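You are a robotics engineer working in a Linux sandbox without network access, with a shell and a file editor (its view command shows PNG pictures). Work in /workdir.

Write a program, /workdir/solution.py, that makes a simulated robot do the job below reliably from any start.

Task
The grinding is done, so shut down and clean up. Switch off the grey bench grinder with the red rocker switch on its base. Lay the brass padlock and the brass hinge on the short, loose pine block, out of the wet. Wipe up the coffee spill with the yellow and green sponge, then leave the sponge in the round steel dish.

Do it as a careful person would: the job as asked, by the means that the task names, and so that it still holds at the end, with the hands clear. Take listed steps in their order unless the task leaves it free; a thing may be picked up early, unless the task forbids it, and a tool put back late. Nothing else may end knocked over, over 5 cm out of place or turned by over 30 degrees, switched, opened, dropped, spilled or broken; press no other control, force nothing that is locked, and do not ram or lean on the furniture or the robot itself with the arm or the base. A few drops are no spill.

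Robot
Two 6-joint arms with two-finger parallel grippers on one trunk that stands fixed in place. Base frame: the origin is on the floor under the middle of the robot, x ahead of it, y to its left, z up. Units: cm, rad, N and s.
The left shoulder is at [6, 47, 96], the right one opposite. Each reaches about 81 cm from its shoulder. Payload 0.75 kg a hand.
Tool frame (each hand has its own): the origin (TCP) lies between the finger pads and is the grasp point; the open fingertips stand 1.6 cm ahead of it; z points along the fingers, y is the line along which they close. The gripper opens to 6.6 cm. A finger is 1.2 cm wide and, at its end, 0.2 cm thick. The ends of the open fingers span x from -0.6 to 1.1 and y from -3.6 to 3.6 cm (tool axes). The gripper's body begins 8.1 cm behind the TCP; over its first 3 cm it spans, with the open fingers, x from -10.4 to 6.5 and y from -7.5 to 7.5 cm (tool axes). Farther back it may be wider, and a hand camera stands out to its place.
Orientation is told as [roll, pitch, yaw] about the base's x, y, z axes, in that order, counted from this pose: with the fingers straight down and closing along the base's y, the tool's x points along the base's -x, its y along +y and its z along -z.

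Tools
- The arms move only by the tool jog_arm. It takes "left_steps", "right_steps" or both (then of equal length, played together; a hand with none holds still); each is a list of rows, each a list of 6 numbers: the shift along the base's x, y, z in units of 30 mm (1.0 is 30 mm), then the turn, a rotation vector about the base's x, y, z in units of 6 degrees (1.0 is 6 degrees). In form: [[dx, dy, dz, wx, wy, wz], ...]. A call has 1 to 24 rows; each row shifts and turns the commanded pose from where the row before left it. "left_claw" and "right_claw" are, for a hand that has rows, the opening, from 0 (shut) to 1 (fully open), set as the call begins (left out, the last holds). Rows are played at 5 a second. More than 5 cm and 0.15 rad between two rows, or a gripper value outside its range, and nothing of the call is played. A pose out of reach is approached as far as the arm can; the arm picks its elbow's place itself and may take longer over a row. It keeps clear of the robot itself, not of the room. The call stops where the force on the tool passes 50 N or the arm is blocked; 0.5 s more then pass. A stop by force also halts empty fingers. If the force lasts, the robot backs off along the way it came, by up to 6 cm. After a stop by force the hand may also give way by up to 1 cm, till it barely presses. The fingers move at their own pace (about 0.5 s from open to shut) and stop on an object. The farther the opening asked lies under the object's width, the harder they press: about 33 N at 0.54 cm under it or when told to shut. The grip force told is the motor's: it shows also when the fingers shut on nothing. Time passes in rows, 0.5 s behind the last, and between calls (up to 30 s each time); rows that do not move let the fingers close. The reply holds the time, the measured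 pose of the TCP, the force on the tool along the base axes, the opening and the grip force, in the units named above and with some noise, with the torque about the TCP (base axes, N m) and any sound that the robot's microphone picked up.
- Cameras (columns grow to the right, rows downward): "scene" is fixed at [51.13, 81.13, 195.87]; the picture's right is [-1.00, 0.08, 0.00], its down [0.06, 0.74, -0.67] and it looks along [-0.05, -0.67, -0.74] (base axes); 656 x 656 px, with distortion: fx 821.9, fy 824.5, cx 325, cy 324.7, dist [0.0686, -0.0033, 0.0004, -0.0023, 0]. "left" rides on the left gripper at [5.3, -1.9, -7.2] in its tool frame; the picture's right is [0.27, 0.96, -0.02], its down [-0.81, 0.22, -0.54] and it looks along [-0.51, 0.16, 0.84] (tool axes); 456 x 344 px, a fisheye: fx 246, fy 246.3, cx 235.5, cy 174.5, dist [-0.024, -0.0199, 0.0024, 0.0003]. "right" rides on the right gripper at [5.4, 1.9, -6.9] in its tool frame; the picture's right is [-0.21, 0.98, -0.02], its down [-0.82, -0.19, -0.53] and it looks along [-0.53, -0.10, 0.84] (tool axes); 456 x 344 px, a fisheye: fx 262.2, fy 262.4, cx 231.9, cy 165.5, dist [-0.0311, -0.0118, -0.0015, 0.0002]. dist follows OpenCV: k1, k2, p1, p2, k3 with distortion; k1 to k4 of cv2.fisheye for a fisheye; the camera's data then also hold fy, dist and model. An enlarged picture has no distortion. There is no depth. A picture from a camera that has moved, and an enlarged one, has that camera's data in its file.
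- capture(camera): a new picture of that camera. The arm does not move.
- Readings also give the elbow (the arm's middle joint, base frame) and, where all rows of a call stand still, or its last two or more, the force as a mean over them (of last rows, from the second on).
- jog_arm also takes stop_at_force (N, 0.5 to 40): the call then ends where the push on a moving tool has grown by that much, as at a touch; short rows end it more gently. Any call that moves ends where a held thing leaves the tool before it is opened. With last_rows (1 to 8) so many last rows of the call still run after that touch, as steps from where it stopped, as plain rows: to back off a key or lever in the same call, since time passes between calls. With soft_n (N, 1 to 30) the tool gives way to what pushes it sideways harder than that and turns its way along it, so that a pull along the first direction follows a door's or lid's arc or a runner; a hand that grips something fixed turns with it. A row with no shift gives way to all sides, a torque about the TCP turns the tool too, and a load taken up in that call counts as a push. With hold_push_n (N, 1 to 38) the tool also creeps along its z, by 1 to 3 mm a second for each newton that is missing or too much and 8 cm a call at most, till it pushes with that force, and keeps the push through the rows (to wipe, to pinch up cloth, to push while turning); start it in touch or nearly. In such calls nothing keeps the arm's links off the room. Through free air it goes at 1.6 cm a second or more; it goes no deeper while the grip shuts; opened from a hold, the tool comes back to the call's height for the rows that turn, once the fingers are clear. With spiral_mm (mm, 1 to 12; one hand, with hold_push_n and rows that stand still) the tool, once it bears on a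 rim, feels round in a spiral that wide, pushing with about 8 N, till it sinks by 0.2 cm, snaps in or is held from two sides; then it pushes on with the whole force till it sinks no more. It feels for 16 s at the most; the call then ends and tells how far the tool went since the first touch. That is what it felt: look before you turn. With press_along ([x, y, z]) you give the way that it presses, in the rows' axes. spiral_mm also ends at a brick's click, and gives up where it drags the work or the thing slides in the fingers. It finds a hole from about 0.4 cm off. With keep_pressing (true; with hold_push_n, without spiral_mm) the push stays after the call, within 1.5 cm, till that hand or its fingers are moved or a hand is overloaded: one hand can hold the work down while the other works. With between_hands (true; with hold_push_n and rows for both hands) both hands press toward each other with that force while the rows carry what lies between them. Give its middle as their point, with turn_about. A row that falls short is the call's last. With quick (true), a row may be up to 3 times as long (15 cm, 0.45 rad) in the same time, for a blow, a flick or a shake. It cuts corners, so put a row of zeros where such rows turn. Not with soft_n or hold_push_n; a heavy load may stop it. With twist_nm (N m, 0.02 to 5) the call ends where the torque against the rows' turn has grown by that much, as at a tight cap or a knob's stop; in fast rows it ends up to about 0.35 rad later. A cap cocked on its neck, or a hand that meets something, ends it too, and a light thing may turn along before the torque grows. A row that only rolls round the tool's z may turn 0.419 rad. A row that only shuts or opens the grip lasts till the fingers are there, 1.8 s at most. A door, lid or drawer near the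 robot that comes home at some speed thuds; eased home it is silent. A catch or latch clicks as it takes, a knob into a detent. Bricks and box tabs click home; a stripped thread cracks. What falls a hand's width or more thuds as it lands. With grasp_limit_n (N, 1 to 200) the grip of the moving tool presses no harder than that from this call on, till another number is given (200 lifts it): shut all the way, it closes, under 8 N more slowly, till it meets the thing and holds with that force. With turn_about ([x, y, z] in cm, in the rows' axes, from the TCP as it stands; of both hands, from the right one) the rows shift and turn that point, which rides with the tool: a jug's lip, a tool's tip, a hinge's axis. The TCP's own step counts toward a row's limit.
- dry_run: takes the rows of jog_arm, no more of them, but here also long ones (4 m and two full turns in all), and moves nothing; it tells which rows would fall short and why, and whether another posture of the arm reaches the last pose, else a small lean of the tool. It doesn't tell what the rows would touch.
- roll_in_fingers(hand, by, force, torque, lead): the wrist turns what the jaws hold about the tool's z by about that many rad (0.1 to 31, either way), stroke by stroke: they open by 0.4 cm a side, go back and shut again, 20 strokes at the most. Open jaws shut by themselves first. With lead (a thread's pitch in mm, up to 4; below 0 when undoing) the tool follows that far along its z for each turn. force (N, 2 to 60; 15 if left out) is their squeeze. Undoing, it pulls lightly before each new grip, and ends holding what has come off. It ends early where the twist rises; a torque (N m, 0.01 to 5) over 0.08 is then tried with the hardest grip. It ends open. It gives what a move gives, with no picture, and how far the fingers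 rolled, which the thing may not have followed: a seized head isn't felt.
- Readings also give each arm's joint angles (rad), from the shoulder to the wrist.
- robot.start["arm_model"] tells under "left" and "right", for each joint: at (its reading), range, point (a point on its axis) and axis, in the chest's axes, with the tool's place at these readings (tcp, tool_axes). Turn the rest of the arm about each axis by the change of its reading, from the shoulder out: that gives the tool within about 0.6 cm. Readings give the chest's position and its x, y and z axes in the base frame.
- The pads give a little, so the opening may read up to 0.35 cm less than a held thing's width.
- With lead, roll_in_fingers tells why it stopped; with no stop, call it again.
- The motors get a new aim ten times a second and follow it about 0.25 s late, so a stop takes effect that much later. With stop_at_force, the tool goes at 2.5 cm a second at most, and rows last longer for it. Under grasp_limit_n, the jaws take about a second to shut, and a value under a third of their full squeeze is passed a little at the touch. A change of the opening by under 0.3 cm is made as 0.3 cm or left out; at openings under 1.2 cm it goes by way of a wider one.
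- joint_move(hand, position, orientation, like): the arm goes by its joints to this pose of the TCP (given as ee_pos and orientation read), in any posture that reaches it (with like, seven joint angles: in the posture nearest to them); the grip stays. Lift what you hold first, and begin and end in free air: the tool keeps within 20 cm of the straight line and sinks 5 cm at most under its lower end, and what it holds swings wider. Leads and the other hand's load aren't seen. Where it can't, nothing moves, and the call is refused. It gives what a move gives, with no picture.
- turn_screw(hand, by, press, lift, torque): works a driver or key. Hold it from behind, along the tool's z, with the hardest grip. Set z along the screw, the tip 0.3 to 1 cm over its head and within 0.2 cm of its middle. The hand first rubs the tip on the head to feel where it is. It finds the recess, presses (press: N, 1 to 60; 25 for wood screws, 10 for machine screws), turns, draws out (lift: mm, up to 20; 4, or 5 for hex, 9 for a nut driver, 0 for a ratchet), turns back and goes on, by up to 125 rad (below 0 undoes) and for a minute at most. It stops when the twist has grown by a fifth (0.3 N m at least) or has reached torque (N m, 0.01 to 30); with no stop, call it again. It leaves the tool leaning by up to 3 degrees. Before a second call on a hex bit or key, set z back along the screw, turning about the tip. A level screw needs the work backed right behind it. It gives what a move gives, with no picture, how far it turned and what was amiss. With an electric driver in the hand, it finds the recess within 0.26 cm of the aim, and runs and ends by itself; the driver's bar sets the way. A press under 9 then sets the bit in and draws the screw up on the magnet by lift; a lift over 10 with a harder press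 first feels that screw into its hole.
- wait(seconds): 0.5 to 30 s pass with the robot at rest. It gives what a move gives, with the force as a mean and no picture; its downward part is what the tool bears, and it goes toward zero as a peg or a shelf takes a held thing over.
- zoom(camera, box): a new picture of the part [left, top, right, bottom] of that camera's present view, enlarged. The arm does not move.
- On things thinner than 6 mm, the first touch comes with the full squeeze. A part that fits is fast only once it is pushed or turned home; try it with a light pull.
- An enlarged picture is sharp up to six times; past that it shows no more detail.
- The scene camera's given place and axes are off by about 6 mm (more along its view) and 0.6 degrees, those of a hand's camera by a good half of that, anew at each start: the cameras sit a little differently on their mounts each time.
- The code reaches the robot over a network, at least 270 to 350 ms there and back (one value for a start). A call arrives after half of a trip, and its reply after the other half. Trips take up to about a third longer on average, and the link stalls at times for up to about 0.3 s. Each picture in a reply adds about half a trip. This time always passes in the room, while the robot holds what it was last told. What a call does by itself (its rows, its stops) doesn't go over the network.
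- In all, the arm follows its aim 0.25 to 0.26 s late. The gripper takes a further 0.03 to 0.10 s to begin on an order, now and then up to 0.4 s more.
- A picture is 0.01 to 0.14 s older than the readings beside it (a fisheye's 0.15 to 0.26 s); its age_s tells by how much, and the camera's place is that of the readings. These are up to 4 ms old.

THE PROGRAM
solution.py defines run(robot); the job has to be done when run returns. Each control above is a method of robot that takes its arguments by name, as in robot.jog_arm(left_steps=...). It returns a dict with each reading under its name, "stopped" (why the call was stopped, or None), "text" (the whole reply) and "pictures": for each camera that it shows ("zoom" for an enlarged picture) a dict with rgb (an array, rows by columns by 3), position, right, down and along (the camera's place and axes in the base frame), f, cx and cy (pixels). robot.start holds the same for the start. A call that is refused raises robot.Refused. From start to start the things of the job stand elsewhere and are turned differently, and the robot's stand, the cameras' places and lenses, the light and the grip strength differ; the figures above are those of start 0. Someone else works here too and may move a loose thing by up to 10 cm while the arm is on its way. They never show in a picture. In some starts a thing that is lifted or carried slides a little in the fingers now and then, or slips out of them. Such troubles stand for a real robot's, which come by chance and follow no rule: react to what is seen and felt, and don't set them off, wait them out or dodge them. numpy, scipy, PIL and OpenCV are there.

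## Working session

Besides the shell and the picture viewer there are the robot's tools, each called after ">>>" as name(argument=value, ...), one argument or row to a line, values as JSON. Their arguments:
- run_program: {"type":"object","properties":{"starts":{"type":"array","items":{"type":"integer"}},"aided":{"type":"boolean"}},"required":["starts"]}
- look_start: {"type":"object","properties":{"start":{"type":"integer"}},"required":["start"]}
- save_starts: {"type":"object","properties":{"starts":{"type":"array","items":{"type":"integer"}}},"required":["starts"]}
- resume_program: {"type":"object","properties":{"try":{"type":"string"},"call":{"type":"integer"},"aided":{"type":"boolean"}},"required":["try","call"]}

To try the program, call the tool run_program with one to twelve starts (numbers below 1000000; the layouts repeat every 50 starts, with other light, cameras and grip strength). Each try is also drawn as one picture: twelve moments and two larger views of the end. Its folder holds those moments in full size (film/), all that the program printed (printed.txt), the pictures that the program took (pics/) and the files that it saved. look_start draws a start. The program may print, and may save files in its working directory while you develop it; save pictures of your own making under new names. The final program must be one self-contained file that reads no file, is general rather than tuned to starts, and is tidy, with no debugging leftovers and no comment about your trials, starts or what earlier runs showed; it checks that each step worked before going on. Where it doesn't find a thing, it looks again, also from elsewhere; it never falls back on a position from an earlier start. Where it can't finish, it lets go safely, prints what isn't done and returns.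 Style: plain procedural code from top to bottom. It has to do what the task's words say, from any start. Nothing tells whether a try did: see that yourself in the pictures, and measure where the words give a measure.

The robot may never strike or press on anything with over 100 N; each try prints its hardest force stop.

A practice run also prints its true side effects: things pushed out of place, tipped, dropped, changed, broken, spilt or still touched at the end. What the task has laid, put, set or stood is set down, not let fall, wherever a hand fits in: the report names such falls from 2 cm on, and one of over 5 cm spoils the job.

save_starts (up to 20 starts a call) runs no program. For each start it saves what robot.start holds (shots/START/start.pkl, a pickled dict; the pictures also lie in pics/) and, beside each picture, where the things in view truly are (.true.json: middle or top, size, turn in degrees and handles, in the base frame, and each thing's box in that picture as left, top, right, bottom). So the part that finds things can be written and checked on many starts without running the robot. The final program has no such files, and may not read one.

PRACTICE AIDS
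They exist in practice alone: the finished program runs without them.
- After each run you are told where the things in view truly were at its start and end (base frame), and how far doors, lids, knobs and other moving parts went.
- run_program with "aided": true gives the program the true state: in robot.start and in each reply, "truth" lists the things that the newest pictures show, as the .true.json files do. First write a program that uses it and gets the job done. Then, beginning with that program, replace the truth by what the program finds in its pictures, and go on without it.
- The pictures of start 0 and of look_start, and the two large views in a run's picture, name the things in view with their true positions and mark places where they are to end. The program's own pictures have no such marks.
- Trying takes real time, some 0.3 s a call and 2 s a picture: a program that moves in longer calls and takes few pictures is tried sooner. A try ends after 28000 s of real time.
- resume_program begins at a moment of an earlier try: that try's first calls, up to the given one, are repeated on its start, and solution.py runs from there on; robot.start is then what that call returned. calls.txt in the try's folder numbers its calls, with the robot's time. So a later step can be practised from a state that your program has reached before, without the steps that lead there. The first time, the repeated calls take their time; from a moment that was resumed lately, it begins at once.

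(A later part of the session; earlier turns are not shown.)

```bash
cd /workdir && sed -n 361,720p src/5_job.py; cat dev/hook.py
```

```text
    """Whether the sponge follows the fingers as they close a little and open again."""
    pictures = []
    for claw in (0.55, 1):
        set_claw(rig, hand, claw)
        pictures.append(look(rig, hand))
    return green_change(*pictures) > 0.06


def let_go(rig, hand, name):
    """Open the fingers just clear of a thing that rests, and lift them off it."""
    tip, axes = hand_pose(rig, hand)
    if name == 'sponge':
        set_claw(rig, hand, 1)
        for attempt in range(8):
            if attempt in (2, 4, 6):
                move(rig, hand, at(tip, 3), axes, step=1)
            move(rig, hand, at(tip, 5.2), axes, step=4.2)
            if not sponge_clings(rig, hand):
                break
    else:
        set_claw(rig, hand, min(1, (finger_gap(rig, hand) + 1.8) / 6.6))
        move(rig, hand, tip + 3.5 * UP, axes, step=1)
    rise(rig, hand)


# ---------------------------------------------------------------- the grinder

def switched_off(rig):
    return rig['clicks'] % 2 == 1


def sight_rocker(rig, hand, hint):
    """The rocker's middle as a hand's camera sees it, looking along the back of the bench."""
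    for aside in (0, -12, 12, -24, 24):
        way = bearing(hand, hint + [0, aside, 0])
        distance = min(apart(hint, SHOULDER[hand]) - 17, 60)
        move(rig, hand, at(SHOULDER[hand] + distance * unit(way), TRAVEL), tool_axes(way, 25), claw=1)
        rocker = find_rocker(look(rig, hand), hint + [0, aside, 0], 16)
        if rocker is not None:
            way = bearing(hand, rocker)
            settle(rig, hand, at(rocker - 12 * unit(way), 7.5), tool_axes(way, 40), 0.6)
            closer = find_rocker(look(rig, hand), rocker, 6)
            return rocker if closer is None else closer
    return None


def finger_lean(rig, hand, rocker):
    """The lean at which the fingers reach the rocker with the hand clear of things, or None."""
    way = bearing(hand, rocker)
    for lean in range(44, 65, 2):
        axes = tool_axes(way, lean)
        depth = max(crowding(rig, hand, at(rocker - back * unit(way), 3.4), axes, gap)
                    for back, gap in ((0, 0), (1.5, 0), (3, 3.6)))
        if depth < -0.4 and stretch(rig, hand, at(rocker + 0.2 * unit(way), 3.4), axes) < FULL_STRETCH:
            return lean
    return None


def press_with_fingers(rig, hand, rocker, lean):
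    """Push the rocker's raised upper half with the shut fingers."""
    way = bearing(hand, rocker)
    axes, forward = tool_axes(way, lean), unit(way)
    move(rig, hand, at(rocker - 3 * forward, 7), axes, step=2, claw=0.55)
    settle(rig, hand, at(rocker - 2.5 * forward, 3.6), axes, 0.3, step=1.5)
    closer = find_rocker(look(rig, hand), rocker, 5)
    if closer is not None:
        rocker = rocker + (closer - rocker) @ axes[:, 1] * axes[:, 1]
    set_claw(rig, hand, 0)
    for height in (3.35, 3.0, 3.7):
        settle(rig, hand, at(rocker - 2 * forward, height), axes, 0.2)
        creep(rig, hand, at(rocker - 0.5 * forward, height), forward, axes, 0.6, 1.0, 0.9)
        move(rig, hand, at(rocker - 3 * forward, height + 0.5), axes, step=1.5)
        if switched_off(rig):
            break
    move(rig, hand, at(rocker - 4 * forward, 9), axes, step=2)
    move(rig, hand, at(rocker - 16 * forward, TRAVEL), tool_axes(way, 30))


def grip_dish(rig, hand, way):
    """Take the dish by its near wall, the hand leant so that it reaches far along this bearing."""
    side = np.sign(rig[hand]['seat'][1])
    axes, inward = tool_axes(way - 45 * side, 35, 21 * side), unit(way + 45 * side)
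    for attempt in range(4):
        dish = rig['things']['dish']
        move(rig, hand, at(dish['place'] - 8 * inward, 7 if attempt else 9), axes, claw=OPENING['dish'])
        seen = rig['things']['dish'] = spot(look(rig, hand), 'dish', dish)
        if seen['score'] < (0.35 if apart(seen['place'], dish['place']) < 1.5 else 0.55):
            return False
        if attempt and apart(seen['place'], dish['place']) < 1:
            break
    settle(rig, hand, at(seen['place'] - 7.8 * inward, 5.8), axes, 0.3)
    settle(rig, hand, at(seen['place'] - 6.4 * inward, 2.2), axes, 0.2, step=1)
    set_claw(rig, hand, 0)
    return holds_well(rig, hand, 'dish')


def slide_dish(rig, hand, tip, axes):
    """Slide the held dish over the bench in a straight line; tells whether it is still held."""
    start = at(hand_pose(rig, hand)[0], tip[2] - BENCH)
    for place in np.linspace(start, tip, 2 + int(apart(start, tip) / 3))[1:]:
        if holds(rig, hand):
            move(rig, hand, place, axes, step=1.2)
    return holds(rig, hand)


def press_with_dish(rig, hand, rocker):
    """Push a rocker that the fingers cannot reach with the dish's rim, and put the dish back."""
    home = None
    for _ in range(4):
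        if locate(rig, 'dish') is None:
            return
        if home is not None and switched_off(rig) and apart(rig['things']['dish']['place'], home) < 3:
            return
        if grip_dish(rig, hand, bearing(hand, rocker)):
            tip, axes = hand_pose(rig, hand)
            rig[hand]['taken'] = 'dish', tip, axes
            offset = tip - rig['things']['dish']['place']
            home = rig['things']['dish']['place'] if home is None else home
            contact = at(rocker - DISH_RIM * unit(0), 0) + offset
            if not switched_off(rig) and slide_dish(rig, hand, contact - 2.5 * unit(0), axes):
                look(rig, hand)
                creep(rig, hand, contact, unit(0), axes, 0.6, 1.5, 0.9)
                slide_dish(rig, hand, contact - 3 * unit(0), axes)
            if slide_dish(rig, hand, home + offset, axes):
                settle(rig, hand, home + offset, axes, 0.3)
        let_go(rig, hand, 'dish')
        take_stock(rig)


def switch_off_grinder(rig):
    hint = find_rocker(rig['map'], MAP_MIDDLE, MAP_HALF)
    hints = [] if hint is None else [hint]
    hints += [at(SHOULDER[hand] + 78 * unit(way), 0) for hand, way in (('right', 15), ('left', -15))]
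    for hint in hints:
        hand = nearer_hand(hint)
        rocker = sight_rocker(rig, hand, hint)
        if rocker is not None:
            lean = finger_lean(rig, hand, rocker)
            if lean is not None:
                press_with_fingers(rig, hand, rocker, lean)
            if not switched_off(rig):
                press_with_dish(rig, hand, rocker)
        park(rig, hand)
        if rocker is not None:
            break
    return switched_off(rig)


# ---------------------------------------------------------------- the brass parts

def fit_on_block(pic, name, block):
    """The best fit of a brass part on the block; it scores nothing unless well within the edges."""
    fit = find(raised(pic, HEIGHT['block']), name, block['place'], 7, 3)[0]
    return fit if outside('block', block, fit['place']) < -1 else dict(fit, score=0)


def lies_on_block(rig, name):
    """Whether a part lies on the block; a hand takes a closer look where the map leaves a doubt."""
    block, elsewhere = locate(rig, 'block'), rig['things'].get(name)
    if block is None:
        return False
    fit, needed = fit_on_block(rig['map'], name, block), 0.8
    if (fit['score'] > needed) != (elsewhere is None):
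        fit = fit_on_block(look_over(rig, block['place']), name, block)
        needed = 0.7 if elsewhere is None else max(0.7, elsewhere['score'] - 0.15)
    if fit['score'] > needed:
        block = facing(block, heading(block['place'] - fit['place']))
        rig['free end'] = block['yaw'], within(block, outline(name, fit))[:, 0].max()
    return fit['score'] > needed


def lay_on_block(rig, name):
    for attempt in range(5):
        if lies_on_block(rig, name):
            return True
        if attempt == 2:
            rig['things'].pop(name, None)  # the map may mistake it, so let the hands look for it
        if 'block' in rig['things'] and locate(rig, name) is not None:
            hand, block = best_hand(rig, name, 'block'), rig['things']['block']
            way = bearing(hand, block['place'])
            rig.setdefault('far end', way + wrap(block['yaw'] - way, 180))
            held = pick(rig, hand, name)
            if held is not None:
                put(rig, hand, name, held, 'block')
        take_stock(rig)
    return lies_on_block(rig, name)


# ---------------------------------------------------------------- the spill and the sponge

def room_for_sponge(rig, sponge, margins):
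    """Whether the sponge, lying so, keeps these distances from the things named."""
    area = placed(sponge, np.mgrid[-4.7:4.7:20j, -3.1:3.1:14j, 0:1].reshape(3, -1).T)
    return all(outside(name, rig['things'][name], area).min() > margins[name] for name in margins)


def strokes(rig, wet, yaw, margins):
    """The sponge's way in sideways strokes over the wet places, and how well it covers them."""
    frame = {'place': wet.mean(0), 'yaw': yaw}
    cells = within(frame, wet)
    low, high = cells.min(0), cells.max(0)
    spread = max(2.5, (high[0] - low[0]) / 2 - 2)
    ends, depth = [], np.zeros(len(wet))
    for lane in (low[0] + high[0]) / 2 + spread * np.array([1, 0, -1]):
        free = [s for s in np.arange(min(low[1] - 1.5, -6), max(high[1] + 1.5, 6), 0.25)
                if room_for_sponge(rig, dict(frame, place=placed(frame, [lane, s, 0])), margins)]
        if free:
            free = max(np.split(free, np.flatnonzero(np.diff(free) > 0.3) + 1), key=len)
            ends += [placed(frame, [lane, s, 0]) for s in (free.mean(), free[0], free[-1], free.mean())]
            across = 3.1 + np.minimum(cells[:, 1] - free[0], free[-1] - cells[:, 1])
            depth = np.maximum(depth, np.minimum(4.7 - abs(cells[:, 0] - lane), across))
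    return ends[1:], ramp(depth, 0, 1.2).mean()


def wipe(rig, hand, held, wet, press):
    """Press the held sponge on the bench and rub it over the wet places, right up to what adjoins."""
    margins = {name: np.clip(outside(name, thing, wet).min() - 1.5, -0.7, 0.4)
               for name, thing in rig['things'].items() if name in ('block', 'dish')}
    way, height = bearing(hand, wet.mean(0)), max(0.8, held['height'] - press)
    plans = []
    for yaw in way + np.arange(-90, 91, 10):
        ends, cover = strokes(rig, wet, yaw, margins)
        if ends:
            plans.append((cover - abs(yaw - way) / 5000, yaw, ends))
    if not plans:
        return
    _, yaw, ends = max(plans, key=lambda plan: plan[0])
    landings = [ends[0] + step * unit(angle) for step in range(8) for angle in range(0, 360, 30)]
    landing = next((place for place in landings if room_for_sponge(
        rig, {'place': place, 'yaw': yaw}, dict.fromkeys(margins, 1.5))), ends[0])
    tips = [end + held['grip'][0] * unit(yaw) for end in [landing] + ends + [np.mean(ends, 0)]]
    axes = tool_axes(yaw, held['lean'])
    rise(rig, hand, held['height'] + 7.5)
    if holds(rig, hand):
        settle(rig, hand, at(tips[0], held['height'] + 6.5), axes, 0.5, step=2.5)
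        look(rig, hand)
    path = [at(tips[0], height + lift) for lift in (3, 1.5, 0.6, 0)]
    for first, last in zip(tips, tips[1:]):
        path += [at(tip, height) for tip in np.linspace(first, last, int(apart(first, last) / 5 + 1.9))[1:]]
    for tip in path:
        if holds(rig, hand):
            move(rig, hand, tip, axes, step=1.3)
    rise(rig, hand, held['height'] + 7.5)


def bench_only(rig, pic):
    """A picture with the block and the dish blanked out, each where a nudge may have left it."""
    blanked = pic
    for name in ('block', 'dish'):
        if name in rig['things']:
            seen = refine(pic, name, rig['things'][name])
            if seen['score'] > SURE[name] - 0.2:
                rig['things'][name] = seen
            blanked = without(blanked, name, rig['things'][name])
    return blanked


def spill_left(rig, pic, unseen=False):
    """What a picture shows to be left of the spill, on request with the part that it does not show."""
    pic = bench_only(rig, pic)
    wet = still_wet(pic, rig['spill'])
    if unseen:
        pixels = project(pic, rig['spill'][None]).astype(np.float32)
        wet = np.r_[wet, rig['spill'][cv2.remap(pic['usable'], pixels, None, cv2.INTER_NEAREST)[0] == 0]]
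    return wet


def map_spill(rig):
    """The places that the spill covers, as seen from afar and from close by, or None."""
    spill = find_spill(rig['bare map'])
    if spill is None:
        found = [find_spill(bench_only(rig, pic), pic['middle'], 22) for pic in search_bench(rig)]
        spill = max((wet for wet in found if wet is not None), key=len, default=None)
    if spill is None:
        return None
    closer = find_spill(bench_only(rig, look_over(rig, spill.mean(0))), spill.mean(0), 12)
    return spill if closer is None else np.unique(np.rint(np.r_[spill, closer] * 4) / 4, axis=0)


def lies_in_dish(rig):
    sponge, dish = rig['things'].get('sponge'), rig['things'].get('dish')
    return sponge is not None and dish is not None and apart(sponge['place'], dish['place']) < 3.5


def wipe_spill(rig):
    """Wipe till the bench is seen to be dry, then set the sponge in the dish."""
    rig['spill'] = wet = map_spill(rig)
    if wet is None:
        return False
    middle = wet.mean(0)
    aside = middle + 13 * unit(heading(middle - rig['map']['position']))
    for _ in range(5):
        if locate(rig, 'sponge') is not None and locate(rig, 'dish') is not None:
            hand = best_hand(rig, 'sponge', 'dish')
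            held = pick(rig, hand, 'sponge')
            for turn in range(4):
                if held is not None and len(wet) > 12 and holds(rig, hand):
                    wipe(rig, hand, held, wet, 0.35 + 0.15 * turn)
                    move(rig, hand, at(aside, held['height'] + 6.5), step=2.5)
                    wet = spill_left(rig, scene_picture(rig), unseen=turn == 0)
            if held is not None and holds(rig, hand):
                put(rig, hand, 'sponge', held, 'dish')
        take_stock(rig)
        if lies_in_dish(rig):
            break
    left = max(len(spill_left(rig, pic)) for pic in (rig['map'], look_over(rig, middle)))
    return left < 0.03 * len(rig['spill'])


# ---------------------------------------------------------------- the job

def empty_hands(rig):
    """Put back what a hand still holds, and take the hands away."""
    for hand in SHOULDER:
        if holds(rig, hand) and 'taken' in rig[hand]:
            name, tip, axes = rig[hand]['taken']
            set_down(rig, hand, name, tip, axes)
            let_go(rig, hand, name)
        park(rig, hand)


def do_job(rig, done):
    """Take the steps in their order, each only when the one before is seen to have worked."""
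    take_stock(rig)
    done['switch off the grinder'] = switch_off_grinder(rig)
    if not done['switch off the grinder']:
        return
    for name in ('padlock', 'hinge'):
        done[f'lay the {name} on the block'] = lay_on_block(rig, name)
        if not done[f'lay the {name} on the block']:
            return
    done['wipe up the spill'] = wipe_spill(rig)
    done['leave the sponge in the dish'] = lies_in_dish(rig)
    for name in ('padlock', 'hinge'):
        done[f'lay the {name} on the block'] = lay_on_block(rig, name)


def run(robot):
    rig = new_rig(robot)
    done = dict.fromkeys(['switch off the grinder', 'lay the padlock on the block',
                          'lay the hinge on the block', 'wipe up the spill',
                          'leave the sponge in the dish'], False)
    try:
        do_job(rig, done)
    except robot.Refused as refusal:
        print('The robot refused a call:', refusal)
    empty_hands(rig)
    left = [step for step in done if not done[step]]
    print('Not done: ' + ', '.join(left) if left else 'All done.')

# ---- dev hooks
import pickle, time
np.set_printoptions(precision=2,suppress=True,linewidth=170)
_STD=('time_s','left_','right_','chest','right joints','left joints')
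_log=open('log.txt','w'); _n=[0]
def LOG(*a): print(*a,file=_log,flush=True)
def SHOW(rig,hand,tag='',out=print):
    r=rig['reply']; tip,axes=hand_pose(rig,hand); v=about_shoulder(hand,tip,axes)
    out(tag,'t%.0f'%r['time_s'],hand[0],tip-[0,0,BENCH],'r%.1f ylS'%v[0],np.r_[wrap(v[1]+v[3]),v[4:]].round(1),'W%.1f'%stretch(rig,hand,tip,axes),'F',np.round(r[hand+'_contact_force']),'gap',r[hand+'_finger_gap'],r[hand+'_finger_force'],[l[:200] for l in r['text'].split('\n') if not l.startswith(_STD)] or '')
_jog=jog
def jog(rig,hand,rows,claw=None):
    import sys
    ok=_jog(rig,hand,rows,claw); f=sys._getframe(1)
    while f.f_code.co_name in('move','settle','set_claw'): f=f.f_back
    SHOW(rig,hand,'  %s[%d]'%(f.f_code.co_name,len(rows)),LOG)
    if not ok and 'left the' in rig['reply']['text']: print('LEFT(%s %.1f %.0fN)'%(f.f_code.co_name,finger_gap(rig,hand),finger_force(rig,hand)),end=' ')
    elif not ok: SHOW(rig,hand,'STOP in %s'%f.f_code.co_name)
    return ok
def SZ(rig,P,rad=14):
    sc=rig['robot'].start['pictures']['scene']; u=project(dict(sc,model=None),P); r=rad*sc['f']/np.linalg.norm(np.array(P)-sc['position']); u=np.clip(u,r,656-r)
    z=rig['robot'].zoom(camera='scene',box=[int(u[0]-r),int(u[1]-r),int(u[0]+r),int(u[1]+r)]); _n[0]+=1
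    cv2.imwrite('d%03d_z.png'%_n[0],z['pictures']['zoom']['rgb'][...,::-1]); return z
_look=look
def look(rig,hand):
    pic=_look(rig,hand); _n[0]+=1; e=rig[hand]['error']
    SHOW(rig,hand,'LOOK %d %s err %s %s'%(_n[0],pic['located'],np.degrees(e[:3]).round(1),e[3:]),LOG)
    cv2.imwrite('d%03d_%s.png'%(_n[0],hand[0]),pic['rgb'][...,::-1]); pickle.dump(pic,open('d%03d.pkl'%_n[0],'wb')); return pic
_survey=survey
def survey(rig):
    _survey(rig); _n[0]+=1; LOG('SURVEY',_n[0]); pickle.dump(rig['map'],open('map%03d.pkl'%_n[0],'wb'))
def _fmt(o):
    if isinstance(o,dict): return '{'+' '.join('%s=%s'%(k[:3],_fmt(v)) for k,v in o.items())+'}' if len(o)<7 else '{..}'
    if isinstance(o,(tuple,list)): return '('+','.join(map(_fmt,o))+')' if len(o)<5 else '[%d]'%len(o)
    if isinstance(o,(float,np.floating)): return '%.2f'%o
    if isinstance(o,np.ndarray): return str(o.round(1)) if o.size<7 else 'arr%d'%len(o)
    return str(o)
def _trace(name):
    f=globals()[name]
    def g(*a,**k):
        r=f(*a,**k); LOG('>',name,*[x for x in a if isinstance(x,str)],'->',_fmt(a[0]['things'] if name=='take_stock' else r)); return r
    globals()[name]=g
for _f in 'take_stock spot find_rocker finger_lean pick put hover_over grip_dish pose_in_dish pose_on_block lies_on_block lies_in_dish search_bench still_wet target_stayed set_down grip_sponge'.split():
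    if _f in globals(): _trace(_f)
_creep=creep
def creep(rig,hand,contact,way,*a,**k):
    r=_creep(rig,hand,contact,way,*a,**k); LOG('> creep ended',hand_pose(rig,hand)[0]-contact,'clicks',rig['clicks']); SZ(rig,hand_pose(rig,hand)[0]+4*way*[1,1,0],11); return r
_sp=scene_picture
def scene_picture(rig):
    import sys
    m=_sp(rig)
    if sys._getframe(1).f_code.co_name!='survey': _n[0]+=1; LOG('SCENE',_n[0]); pickle.dump(m,open('map%03d.pkl'%_n[0],'wb'))
    return m
_lg=let_go
def let_go(rig,hand,name):
    p=hand_pose(rig,hand)[0]; _lg(rig,hand,name); SZ(rig,p,11)
_sob=fit_on_block
def fit_on_block(pic,name,b):
    r=_sob(pic,name,b); print('%s%s%.2f'%('HAND ' if 'located' in pic else '',name[0].upper(),r['score']),end=' '); return r
_sb=search_bench
def search_bench(rig): print('SEARCH',end=' '); return _sb(rig)
_sw=spill_left
def spill_left(*a,**k):
    r=_sw(*a,**k); print('wet%d'%len(r),end=' '); return r
_wi=within
def within(thing,place):
    import sys
    r=_wi(thing,place); f=sys._getframe(1)
    if f.f_code.co_name=='grip_sponge':
        L=f.f_locals; print('%s%.1f/%.0f'%('' if L['push'] else '|',r[0]+5.3,L['side']*wrap(thing['yaw']-heading(-hand_pose(L['rig'],L['hand'])[1][:,0]))),end=' ')
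    return r
_gc=green_change
def green_change(*a):
    r=_gc(*a); print('g%.2f'%r,end=' '); return r
_ts=target_stayed
def target_stayed(*a):
    r=_ts(*a); print('T%d'%r,end=' '); return r
_pk=pick
def pick(rig,hand,name):
    r=_pk(rig,hand,name); print('%s:%s%s'%(hand[0],name[:3],'' if r else ' FAIL'),end=' '); return r
_gd=grip_dish
def grip_dish(*a):
    r=_gd(*a); print('dish%d'%r,end=' '); return r
```

```bash
cd /workdir; ls runs | tail -20
```

```text
030_start39
030_start4
031_start1
031_start2
031_start25
031_start30
031_start35
031_start4
034_start15
034_start21
034_start28
034_start35
034_start68
034_start83
035_start15
035_start18
035_start54
035_start6
035_start83
035_start85
```

>>> run_program(
  starts=[3,5,7,8,9,10,11,12],
)

```text
start 3: the program ran to its end; ended at 597 s after 360 calls; force stops 0; side effects: none; picture: runs/036_start3/film.png
truly, at the start (base frame, cm): bench grinder switch middle [76.7, -33.1, 88.5], turned to 7.0 degrees (shut -7.0, open 7.0); padlock middle [49.2, 13.5, 86.5], turned -155.0 degrees; pine block middle [33.9, 1.0, 87.9], turned 144.0 degrees; hinge middle [36.1, 19.1, 86.1], turned -37.0 degrees; sponge middle [47.4, -35.2, 87.3]; steel parts dish middle [58.5, -19.5, 87.9], turned -44.0 degrees; sanding block middle [56.0, 5.0, 87.2], turned 4.0 degrees; bench battery charger middle [60.9, 15.8, 88.2], turned -85.0 degrees; thick screw middle [47.3, 31.6, 86.0], turned -104.0 degrees; bench charger plug middle [60.6, -7.7, 86.4], turned -84.0 degrees; thick screw middle [54.1, 26.6, 86.0], turned -58.0 degrees
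truly, at the end (base frame, cm): bench grinder switch middle [76.7, -33.1, 88.5], turned to -7.0 degrees (shut -7.0, open 7.0); padlock middle [36.8, -2.4, 90.9], turned 144.0 degrees; pine block middle [33.9, 1.0, 87.9], turned 144.0 degrees; hinge middle [30.4, 3.6, 90.5], turned 146.0 degrees; sponge middle [58.7, -19.2, 87.7]; steel parts dish middle [58.7, -19.0, 87.9], turned -44.0 degrees
truly, parts that move: bench grinder switch turns from -7 (shut) to 7 (open) degrees: 7 at the start, -7 to 7 on the way, -7 at the end; bench grinder wheels turns from 0 (shut) to 180 (open) degrees: 525883 at the start, 525883 to 985056 on the way, 985056 at the end; driver pack gauge button slides from 0 (shut) to 2 (open) mm: -0 at the start, -0 to -0 on the way, -0 at the end; driver chuck turns from 0 (shut) to 360 (open) degrees: 0 at the start, 0 to 0 on the way, 0 at the end; driver trigger slides from 0 (shut) to 7 (open) mm: -0 at the start, -0 to -0 on the way, -0 at the end; right started screw slides from 0 (shut) to 22 (open) mm: 0 at the start, 0 to 0 on the way, 0 at the end; middle started screw slides from 0 (shut) to 22 (open) mm: 0 at the start, 0 to 0 on the way, 0 at the end; left started screw slides from 0 (shut) to 22 (open) mm: 0 at the start, 0 to 0 on the way, 0 at the end
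P0.45 l:pad T1 P1.20 H0.00 l:hin T0 T0 H0.00 l:hin T0 H0.00 SEARCH l:hin T0 H1.22 |2.2/-7 2.2/-7 |2.5/-4 4.0/-2 LEFT(grip_sponge 3.8 8N) r:spo wet0 T1 g0.26 g0.28 g0.01 wet0 wet0 P1.20 H1.22 All done.

start 5: the program ran to its end; ended at 395 s after 243 calls; force stops 0; side effects: none; picture: runs/036_start5/film.png
truly, at the start (base frame, cm): bench grinder switch middle [83.2, -26.0, 88.1], turned to 7.0 degrees (shut -7.0, open 7.0); padlock middle [47.5, 17.9, 86.0], turned 9.0 degrees; pine block middle [34.3, 7.4, 87.5], turned 21.0 degrees; hinge middle [34.0, 35.4, 85.6], turned 75.0 degrees; sponge middle [39.9, -31.9, 86.9]; steel parts dish middle [64.2, -23.9, 87.5], turned -113.0 degrees; sanding block middle [59.6, 9.5, 86.8], turned 3.0 degrees; thick screw middle [55.7, 27.8, 85.6], turned 43.0 degrees; bench charger plug middle [64.4, -0.8, 86.0], turned -84.0 degrees; bench battery charger middle [62.9, 21.2, 87.8], turned -79.0 degrees; thick screw middle [51.2, 34.9, 85.6], turned -98.0 degrees
truly, at the end (base frame, cm): bench grinder switch middle [83.2, -26.0, 88.1], turned to -7.0 degrees (shut -7.0, open 7.0); padlock middle [38.5, 9.2, 90.4], turned 19.0 degrees; pine block middle [34.4, 7.5, 87.5], turned 21.0 degrees; hinge middle [33.5, 7.2, 90.0], turned 18.0 degrees; sponge middle [63.7, -24.0, 87.3]; steel parts dish middle [63.6, -23.8, 87.5], turned -108.0 degrees; steel plate middle [38.9, 47.6, 85.7], turned -40.0 degrees
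truly, parts that move: bench grinder switch turns from -7 (shut) to 7 (open) degrees: 7 at the start, -7 to 7 on the way, -7 at the end; bench grinder wheels turns from 0 (shut) to 180 (open) degrees: 633776 at the start, 633776 to 1.47343e+06 on the way, 1.47343e+06 at the end; driver chuck turns from 0 (shut) to 360 (open) degrees: 0 at the start, 0 to 0 on the way, 0 at the end; driver trigger slides from 0 (shut) to 7 (open) mm: -0 at the start, -0 to -0 on the way, -0 at the end; driver pack gauge button slides from 0 (shut) to 2 (open) mm: -0 at the start, -0 to -0 on the way, -0 at the end; right started screw slides from 0 (shut) to 22 (open) mm: 0 at the start, 0 to 0 on the way, 0 at the end; left started screw slides from 0 (shut) to 22 (open) mm: 0 at the start, 0 to 0 on the way, 0 at the end
dish1 P0.00 l:pad T1 P0.78 HAND P0.83 H0.47 l:hin T1 H1.02 |2.6/0 4.0/1 r:spo wet0 T1 g0.00 wet0 wet0 P0.79 HAND P0.81 H1.02 All done.

start 7: the program ran to its end; ended at 453 s after 249 calls; force stops 0; side effects: none; picture: runs/036_start7/film.png
truly, at the start (base frame, cm): bench grinder switch middle [75.4, -22.4, 88.7], turned to 7.0 degrees (shut -7.0, open 7.0); padlock middle [28.3, 23.4, 86.6], turned -92.0 degrees; pine block middle [38.1, 12.6, 88.1], turned 165.0 degrees; hinge middle [26.8, 34.6, 86.2], turned 7.0 degrees; sponge middle [32.1, -24.0, 87.5]; steel parts dish middle [56.2, -15.3, 88.1], turned 4.0 degrees; sanding block middle [53.7, 14.2, 87.4], turned 0.0 degrees; thick screw middle [49.5, 32.7, 86.2], turned 38.0 degrees; bench charger plug middle [58.0, 6.0, 86.6], turned -99.0 degrees; bench battery charger middle [57.5, 25.7, 88.4], turned -82.0 degrees; driver chuck middle [58.8, 41.2, 104.9], turned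 to 0.0 degrees (shut 0.0, open 360.0); steel plate middle [34.3, 47.7, 86.3], turned -115.0 degrees
truly, at the end (base frame, cm): bench grinder switch middle [75.4, -22.4, 88.7], turned to -7.0 degrees (shut -7.0, open 7.0); padlock middle [42.1, 11.8, 91.0], turned 169.0 degrees; pine block middle [37.6, 12.7, 88.1], turned 166.0 degrees; hinge middle [33.4, 14.0, 90.6], turned 166.0 degrees; sponge middle [56.3, -15.6, 87.9]; steel parts dish middle [56.2, -15.3, 88.1], turned 4.0 degrees; steel plate middle [34.3, 47.7, 86.3], turned -115.0 degrees
truly, parts that move: bench grinder switch turns from -7 (shut) to 7 (open) degrees: 7 at the start, -7 to 7 on the way, -7 at the end; driver chuck turns from 0 (shut) to 360 (open) degrees: 0 at the start, 0 to 0 on the way, 0 at the end; bench grinder wheels turns from 0 (shut) to 180 (open) degrees: 526569 at the start, 526569 to 1.01557e+06 on the way, 1.01557e+06 at the end; middle workbench drawer slides from 0 (shut) to 515 (open) mm: 0 at the start, 0 to 0 on the way, 0 at the end; right started screw slides from 0 (shut) to 22 (open) mm: 0 at the start, 0 to 0 on the way, 0 at the end; driver trigger slides from 0 (shut) to 7 (open) mm: -0 at the start, -0 to -0 on the way, -0 at the end; middle started screw slides from 0 (shut) to 22 (open) mm: 0 at the start, 0 to 0 on the way, 0 at the end; left started screw slides from 0 (shut) to 22 (open) mm: 0 at the start, 0 to 0 on the way, 0 at the end
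P0.38 l:pad T1 P0.93 H0.54 l:hin FAIL H0.55 l:hin FAIL H0.55 SEARCH H0.54 l:hin T1 H1.14 |2.3/1 3.4/-3 4.2/-0 r:spo wet0 T1 g0.00 wet0 wet0 P0.93 H1.13 All done.

start 8: the program ran to its end; ended at 365 s after 223 calls; force stops 0; side effects: none; picture: runs/036_start8/film.png
truly, at the start (base frame, cm): bench grinder switch middle [77.8, -30.5, 88.0], turned to 7.0 degrees (shut -7.0, open 7.0); padlock middle [34.4, 14.7, 85.9], turned -97.0 degrees; pine block middle [36.4, -1.2, 87.4], turned 23.0 degrees; hinge middle [27.7, 25.1, 85.6], turned 9.0 degrees; sponge middle [36.0, -30.7, 86.9]; steel parts dish middle [67.8, -22.1, 87.5], turned 44.0 degrees; sanding block middle [54.7, 6.7, 86.7], turned 9.0 degrees; thick screw middle [47.3, 31.6, 85.5], turned 12.0 degrees; bench battery charger middle [60.2, 17.8, 87.7], turned -83.0 degrees; thick screw middle [55.8, 25.6, 85.5], turned 20.0 degrees; bench charger plug middle [61.0, -2.7, 85.9], turned -93.0 degrees; driver chuck middle [63.8, 29.0, 104.2], turned to 0.0 degrees (shut 0.0, open 360.0); steel plate middle [33.5, 43.0, 85.6], turned -69.0 degrees; thick screw middle [58.1, 37.3, 85.5], turned -19.0 degrees; driver trigger middle [70.2, 31.2, 99.8], slid to -0.0 (shut 0.0, open 0.7); measuring jug middle [65.6, -67.4, 96.5], turned -67.0 degrees
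truly, at the end (base frame, cm): bench grinder switch middle [77.8, -30.5, 88.0], turned to -7.0 degrees (shut -7.0, open 7.0); padlock middle [40.9, -0.2, 90.3], turned -157.0 degrees; pine block middle [36.4, -1.2, 87.4], turned 23.0 degrees; hinge middle [34.5, -2.1, 90.0], turned 22.0 degrees; sponge middle [68.0, -21.1, 87.3]; steel parts dish middle [67.9, -20.8, 87.5], turned 48.0 degrees; steel plate middle [33.5, 43.0, 85.6], turned -69.0 degrees
truly, parts that move: bench grinder switch turns from -7 (shut) to 7 (open) degrees: 7 at the start, -7 to 7 on the way, -7 at the end; driver chuck turns from 0 (shut) to 360 (open) degrees: 0 at the start, 0 to 0 on the way, 0 at the end; driver trigger slides from 0 (shut) to 7 (open) mm: -0 at the start, -0 to -0 on the way, -0 at the end; bench grinder wheels turns from 0 (shut) to 180 (open) degrees: 528971 at the start, 528971 to 1.30073e+06 on the way, 1.30073e+06 at the end; driver pack gauge button slides from 0 (shut) to 2 (open) mm: -0 at the start, -0 to -0 on the way, -0 at the end
dish1 P0.00 l:pad T1 P0.97 H0.53 l:hin T1 H0.93 |2.5/1 4.1/0 r:spo wet0 T1 g0.36 g0.13 g0.00 wet0 wet0 P0.98 H0.93 All done.

start 9: the program ran to its end; ended at 359 s after 204 calls; force stops 3, the hardest at 51 N; side effects: none; picture: runs/036_start9/film.png
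truly, at the start (base frame, cm): bench grinder switch middle [79.6, -29.7, 89.6], turned to 7.0 degrees (shut -7.0, open 7.0); padlock middle [52.9, 25.3, 87.6], turned -99.0 degrees; pine block middle [44.9, 11.4, 89.0], turned -6.0 degrees; hinge middle [41.7, 21.2, 87.2], turned -123.0 degrees; sponge middle [41.3, -33.4, 88.5]; steel parts dish middle [66.6, -16.8, 89.1], turned 95.0 degrees; sanding block middle [61.2, 8.7, 88.3], turned -5.0 degrees; bench charger plug middle [60.7, 1.2, 87.5], turned -97.0 degrees; thick screw middle [61.8, 28.2, 87.2], turned -28.0 degrees; bench battery charger middle [66.0, 19.8, 89.3], turned -87.0 degrees; thick screw middle [56.0, 36.7, 87.2], turned 5.0 degrees; thick screw middle [53.0, 40.9, 87.2], turned -42.0 degrees; driver chuck middle [63.6, 36.9, 105.8], turned to 0.0 degrees (shut 0.0, open 360.0)
truly, at the end (base frame, cm): bench grinder switch middle [79.6, -29.7, 89.7], turned to -7.0 degrees (shut -7.0, open 7.0); padlock middle [47.7, 10.3, 92.0], turned 174.0 degrees; pine block middle [44.0, 11.6, 89.0], turned -5.0 degrees; hinge middle [38.8, 11.7, 91.6], turned 176.0 degrees; sponge middle [66.5, -17.3, 88.9]; steel parts dish middle [66.4, -17.4, 89.1], turned 97.0 degrees
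truly, parts that move: bench grinder switch turns from -7 (shut) to 7 (open) degrees: 7 at the start, -7 to 7 on the way, -7 at the end; driver chuck turns from 0 (shut) to 360 (open) degrees: 0 at the start, 0 to 0 on the way, 0 at the end; bench grinder wheels turns from 0 (shut) to 180 (open) degrees: 540807 at the start, 540807 to 1.00665e+06 on the way, 1.00665e+06 at the end; driver pack gauge button slides from 0 (shut) to 2 (open) mm: -0 at the start, -0 to -0 on the way, -0 at the end; driver trigger slides from 0 (shut) to 7 (open) mm: -0 at the start, -0 to -0 on the way, -0 at the end
STOP in press_with_fingers t35 r [ 78.66 -32.55   5.27] r74.1 ylS [10.6 60.9  0.5] W56.3 F [4. 2. 6.] gap 3.58 0.1 ['stops so far: 1, the hardest at 50 N', 'stopped in row 3 (right hand): the force on the tool passed its limit at 50 N (the readings are from after the stop); the commanded pose is now the measured one']
STOP in press_with_fingers t39 r [ 78.9  -32.1    4.74] r74.4 ylS [11.  60.6  1. ] W56.7 F [-4.  1.  5.] gap 0.0 0.1 ['heard: click', 'stops so far: 2, the hardest at 51 N', 'stopped in row 3 (right hand): the force on the tool passed its limit at 51 N (the readings are from after the stop); the commanded pose is now the measured one']
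STOP in creep t40 r [ 78.96 -32.09   4.68] r74.5 ylS [11.9 60.7 -0.4] W56.7 F [5. 1. 5.] gap 0.0 0.1 ['stops so far: 3, the hardest at 51 N', 'stopped in row 3 (right hand): the force on the tool passed its limit at 50 N (the readings are from after the stop); the commanded pose is now the measured one']
P0.00 l:pad T1 P1.02 H0.64 l:hin T1 H1.17 |1.4/-3 3.7/0 r:spo LEFT(wipe 3.8 8N) wet0 T1 g0.03 wet0 wet0 P1.01 H1.16 All done.

start 10: the program ran to its end; ended at 435 s after 245 calls; force stops 0; side effects: none; picture: runs/036_start10/film.png
truly, at the start (base frame, cm): bench grinder switch middle [83.2, -23.6, 89.0], turned to 7.0 degrees (shut -7.0, open 7.0); padlock middle [47.0, 23.8, 86.9], turned -136.0 degrees; pine block middle [38.5, 5.6, 88.4], turned -80.0 degrees; hinge middle [38.1, 22.3, 86.6], turned 4.0 degrees; sponge middle [61.1, -33.6, 87.8]; steel parts dish middle [64.9, -15.1, 88.4], turned -85.0 degrees; sanding block middle [56.6, 10.8, 87.7], turned 15.0 degrees; thick screw middle [50.4, 33.1, 86.5], turned 24.0 degrees; thick screw middle [55.3, 31.3, 86.5], turned 25.0 degrees; bench battery charger middle [61.2, 22.8, 88.7], turned -77.0 degrees; thick screw middle [45.9, 40.5, 86.5], turned -96.0 degrees; bench charger plug middle [64.6, 3.9, 86.9], turned -77.0 degrees; driver chuck middle [63.2, 39.9, 105.2], turned to 0.0 degrees (shut 0.0, open 360.0); steel plate middle [31.8, 52.5, 86.6], turned -90.0 degrees
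truly, at the end (base frame, cm): bench grinder switch middle [83.2, -23.6, 89.0], turned to -7.0 degrees (shut -7.0, open 7.0); padlock middle [39.1, 4.4, 91.3], turned -106.0 degrees; pine block middle [38.5, 5.6, 88.4], turned -80.0 degrees; hinge middle [37.8, 11.9, 91.0], turned 89.0 degrees; sponge middle [63.9, -14.0, 88.2]; steel parts dish middle [64.0, -14.2, 88.4], turned -74.0 degrees
truly, parts that move: bench grinder switch turns from -7 (shut) to 7 (open) degrees: 7 at the start, -7 to 7 on the way, -7 at the end; driver chuck turns from 0 (shut) to 360 (open) degrees: 0 at the start, 0 to 0 on the way, 0 at the end; bench grinder wheels turns from 0 (shut) to 180 (open) degrees: 556932 at the start, 556932 to 1.37098e+06 on the way, 1.37098e+06 at the end; right started screw slides from 0 (shut) to 22 (open) mm: 0 at the start, 0 to 0 on the way, 0 at the end; driver trigger slides from 0 (shut) to 7 (open) mm: -0 at the start, -0 to -0 on the way, -0 at the end; middle started screw slides from 0 (shut) to 22 (open) mm: 0 at the start, 0 to 0 on the way, 0 at the end; driver pack gauge button slides from 0 (shut) to 2 (open) mm: -0 at the start, -0 to -0 on the way, -0 at the end
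dish1 P0.00 l:pad FAIL P0.00 l:pad T1 P0.95 H0.47 l:hin T1 H1.15 |2.2/1 3.4/-2 3.9/-2 r:spo LEFT(wipe 3.8 8N) LEFT(wipe 3.8 8N) wet0 T1 g0.00 wet0 wet0 P0.79 HAND P0.76 H1.02 All done.

start 11: the program ran to its end; ended at 426 s after 252 calls; force stops 0; side effects: none; picture: runs/036_start11/film.png
truly, at the start (base frame, cm): bench grinder switch middle [78.8, -27.6, 89.6], turned to 7.0 degrees (shut -7.0, open 7.0); padlock middle [49.9, 19.5, 87.6], turned -66.0 degrees; pine block middle [32.2, 5.5, 89.0], turned 65.0 degrees; hinge middle [39.8, 27.4, 87.2], turned -179.0 degrees; sponge middle [37.8, -38.8, 88.5]; steel parts dish middle [64.5, -19.1, 89.1], turned 79.0 degrees; sanding block middle [60.1, 10.7, 88.3], turned -5.0 degrees; thick screw middle [53.2, 30.5, 87.2], turned 20.0 degrees; thick screw middle [53.3, 36.7, 87.2], turned -19.0 degrees; bench battery charger middle [64.8, 21.9, 89.3], turned -87.0 degrees; bench charger plug middle [66.6, 1.1, 87.5], turned -80.0 degrees
truly, at the end (base frame, cm): bench grinder switch middle [78.8, -27.6, 89.7], turned to -7.0 degrees (shut -7.0, open 7.0); padlock middle [31.2, 1.2, 92.0], turned -116.0 degrees; pine block middle [32.2, 5.5, 89.0], turned 65.0 degrees; hinge middle [34.2, 9.6, 91.6], turned 65.0 degrees; sponge middle [64.6, -19.6, 88.9]; steel parts dish middle [64.7, -19.5, 89.1], turned 78.0 degrees
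truly, parts that move: bench grinder switch turns from -7 (shut) to 7 (open) degrees: 7 at the start, -7 to 7 on the way, -7 at the end; bench grinder wheels turns from 0 (shut) to 180 (open) degrees: 529142 at the start, 529142 to 1.01625e+06 on the way, 1.01625e+06 at the end; driver chuck turns from 0 (shut) to 360 (open) degrees: 0 at the start, 0 to 0 on the way, 0 at the end; driver trigger slides from 0 (shut) to 7 (open) mm: -0 at the start, -0 to -0 on the way, -0 at the end; right started screw slides from 0 (shut) to 22 (open) mm: 0 at the start, 0 to 0 on the way, 0 at the end
P0.00 l:pad T1 P1.05 H0.00 l:hin T1 H0.94 |1.7/-7 1.9/-8 |1.8/-7 1.8/-7 |2.0/-3 3.9/3 r:spo wet0 T1 g0.32 g0.29 g0.00 wet0 wet0 P1.06 H0.95 All done.

start 12: the program ran to its end; ended at 408 s after 242 calls; force stops 0; side effects: none; picture: runs/036_start12/film.png
truly, at the start (base frame, cm): bench grinder switch middle [80.3, -29.8, 89.6], turned to 7.0 degrees (shut -7.0, open 7.0); padlock middle [50.3, 17.4, 87.6], turned -19.0 degrees; pine block middle [37.4, 10.4, 89.1], turned -175.0 degrees; hinge middle [44.7, 34.6, 87.2], turned -173.0 degrees; sponge middle [34.8, -20.5, 88.5]; steel parts dish middle [67.1, -20.8, 89.1], turned 151.0 degrees; measuring jug middle [65.0, -69.3, 98.1], turned -13.0 degrees; sanding block middle [61.5, 8.9, 88.4], turned -7.0 degrees; bench charger plug middle [66.1, -1.2, 87.6], turned -102.0 degrees; bench battery charger middle [67.1, 19.8, 89.4], turned -88.0 degrees
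truly, at the end (base frame, cm): bench grinder switch middle [80.3, -29.8, 89.7], turned to -7.0 degrees (shut -7.0, open 7.0); padlock middle [41.5, 11.0, 92.0], turned 3.0 degrees; pine block middle [37.4, 10.3, 89.1], turned -175.0 degrees; hinge middle [36.6, 10.1, 91.6], turned 3.0 degrees; sponge middle [67.1, -20.5, 88.9]; steel parts dish middle [67.0, -20.3, 89.1], turned 155.0 degrees
truly, parts that move: bench grinder switch turns from -7 (shut) to 7 (open) degrees: 7 at the start, -7 to 7 on the way, -7 at the end; bench grinder wheels turns from 0 (shut) to 180 (open) degrees: 639093 at the start, 639093 to 1.39874e+06 on the way, 1.39874e+06 at the end; driver trigger slides from 0 (shut) to 7 (open) mm: -0 at the start, -0 to -0 on the way, -0 at the end; driver chuck turns from 0 (shut) to 360 (open) degrees: 0 at the start, 0 to 0 on the way, 0 at the end; right started screw slides from 0 (shut) to 22 (open) mm: 0 at the start, 0 to 0 on the way, 0 at the end
dish1 P0.00 l:pad T1 P0.79 HAND P0.91 H0.00 l:hin T1 H1.19 |1.6/3 3.3/-2 4.1/-1 LEFT(grip_sponge 3.8 8N) r:spo wet0 T1 g0.00 wet0 wet0 P0.79 HAND P0.94 H1.18 All done.
```

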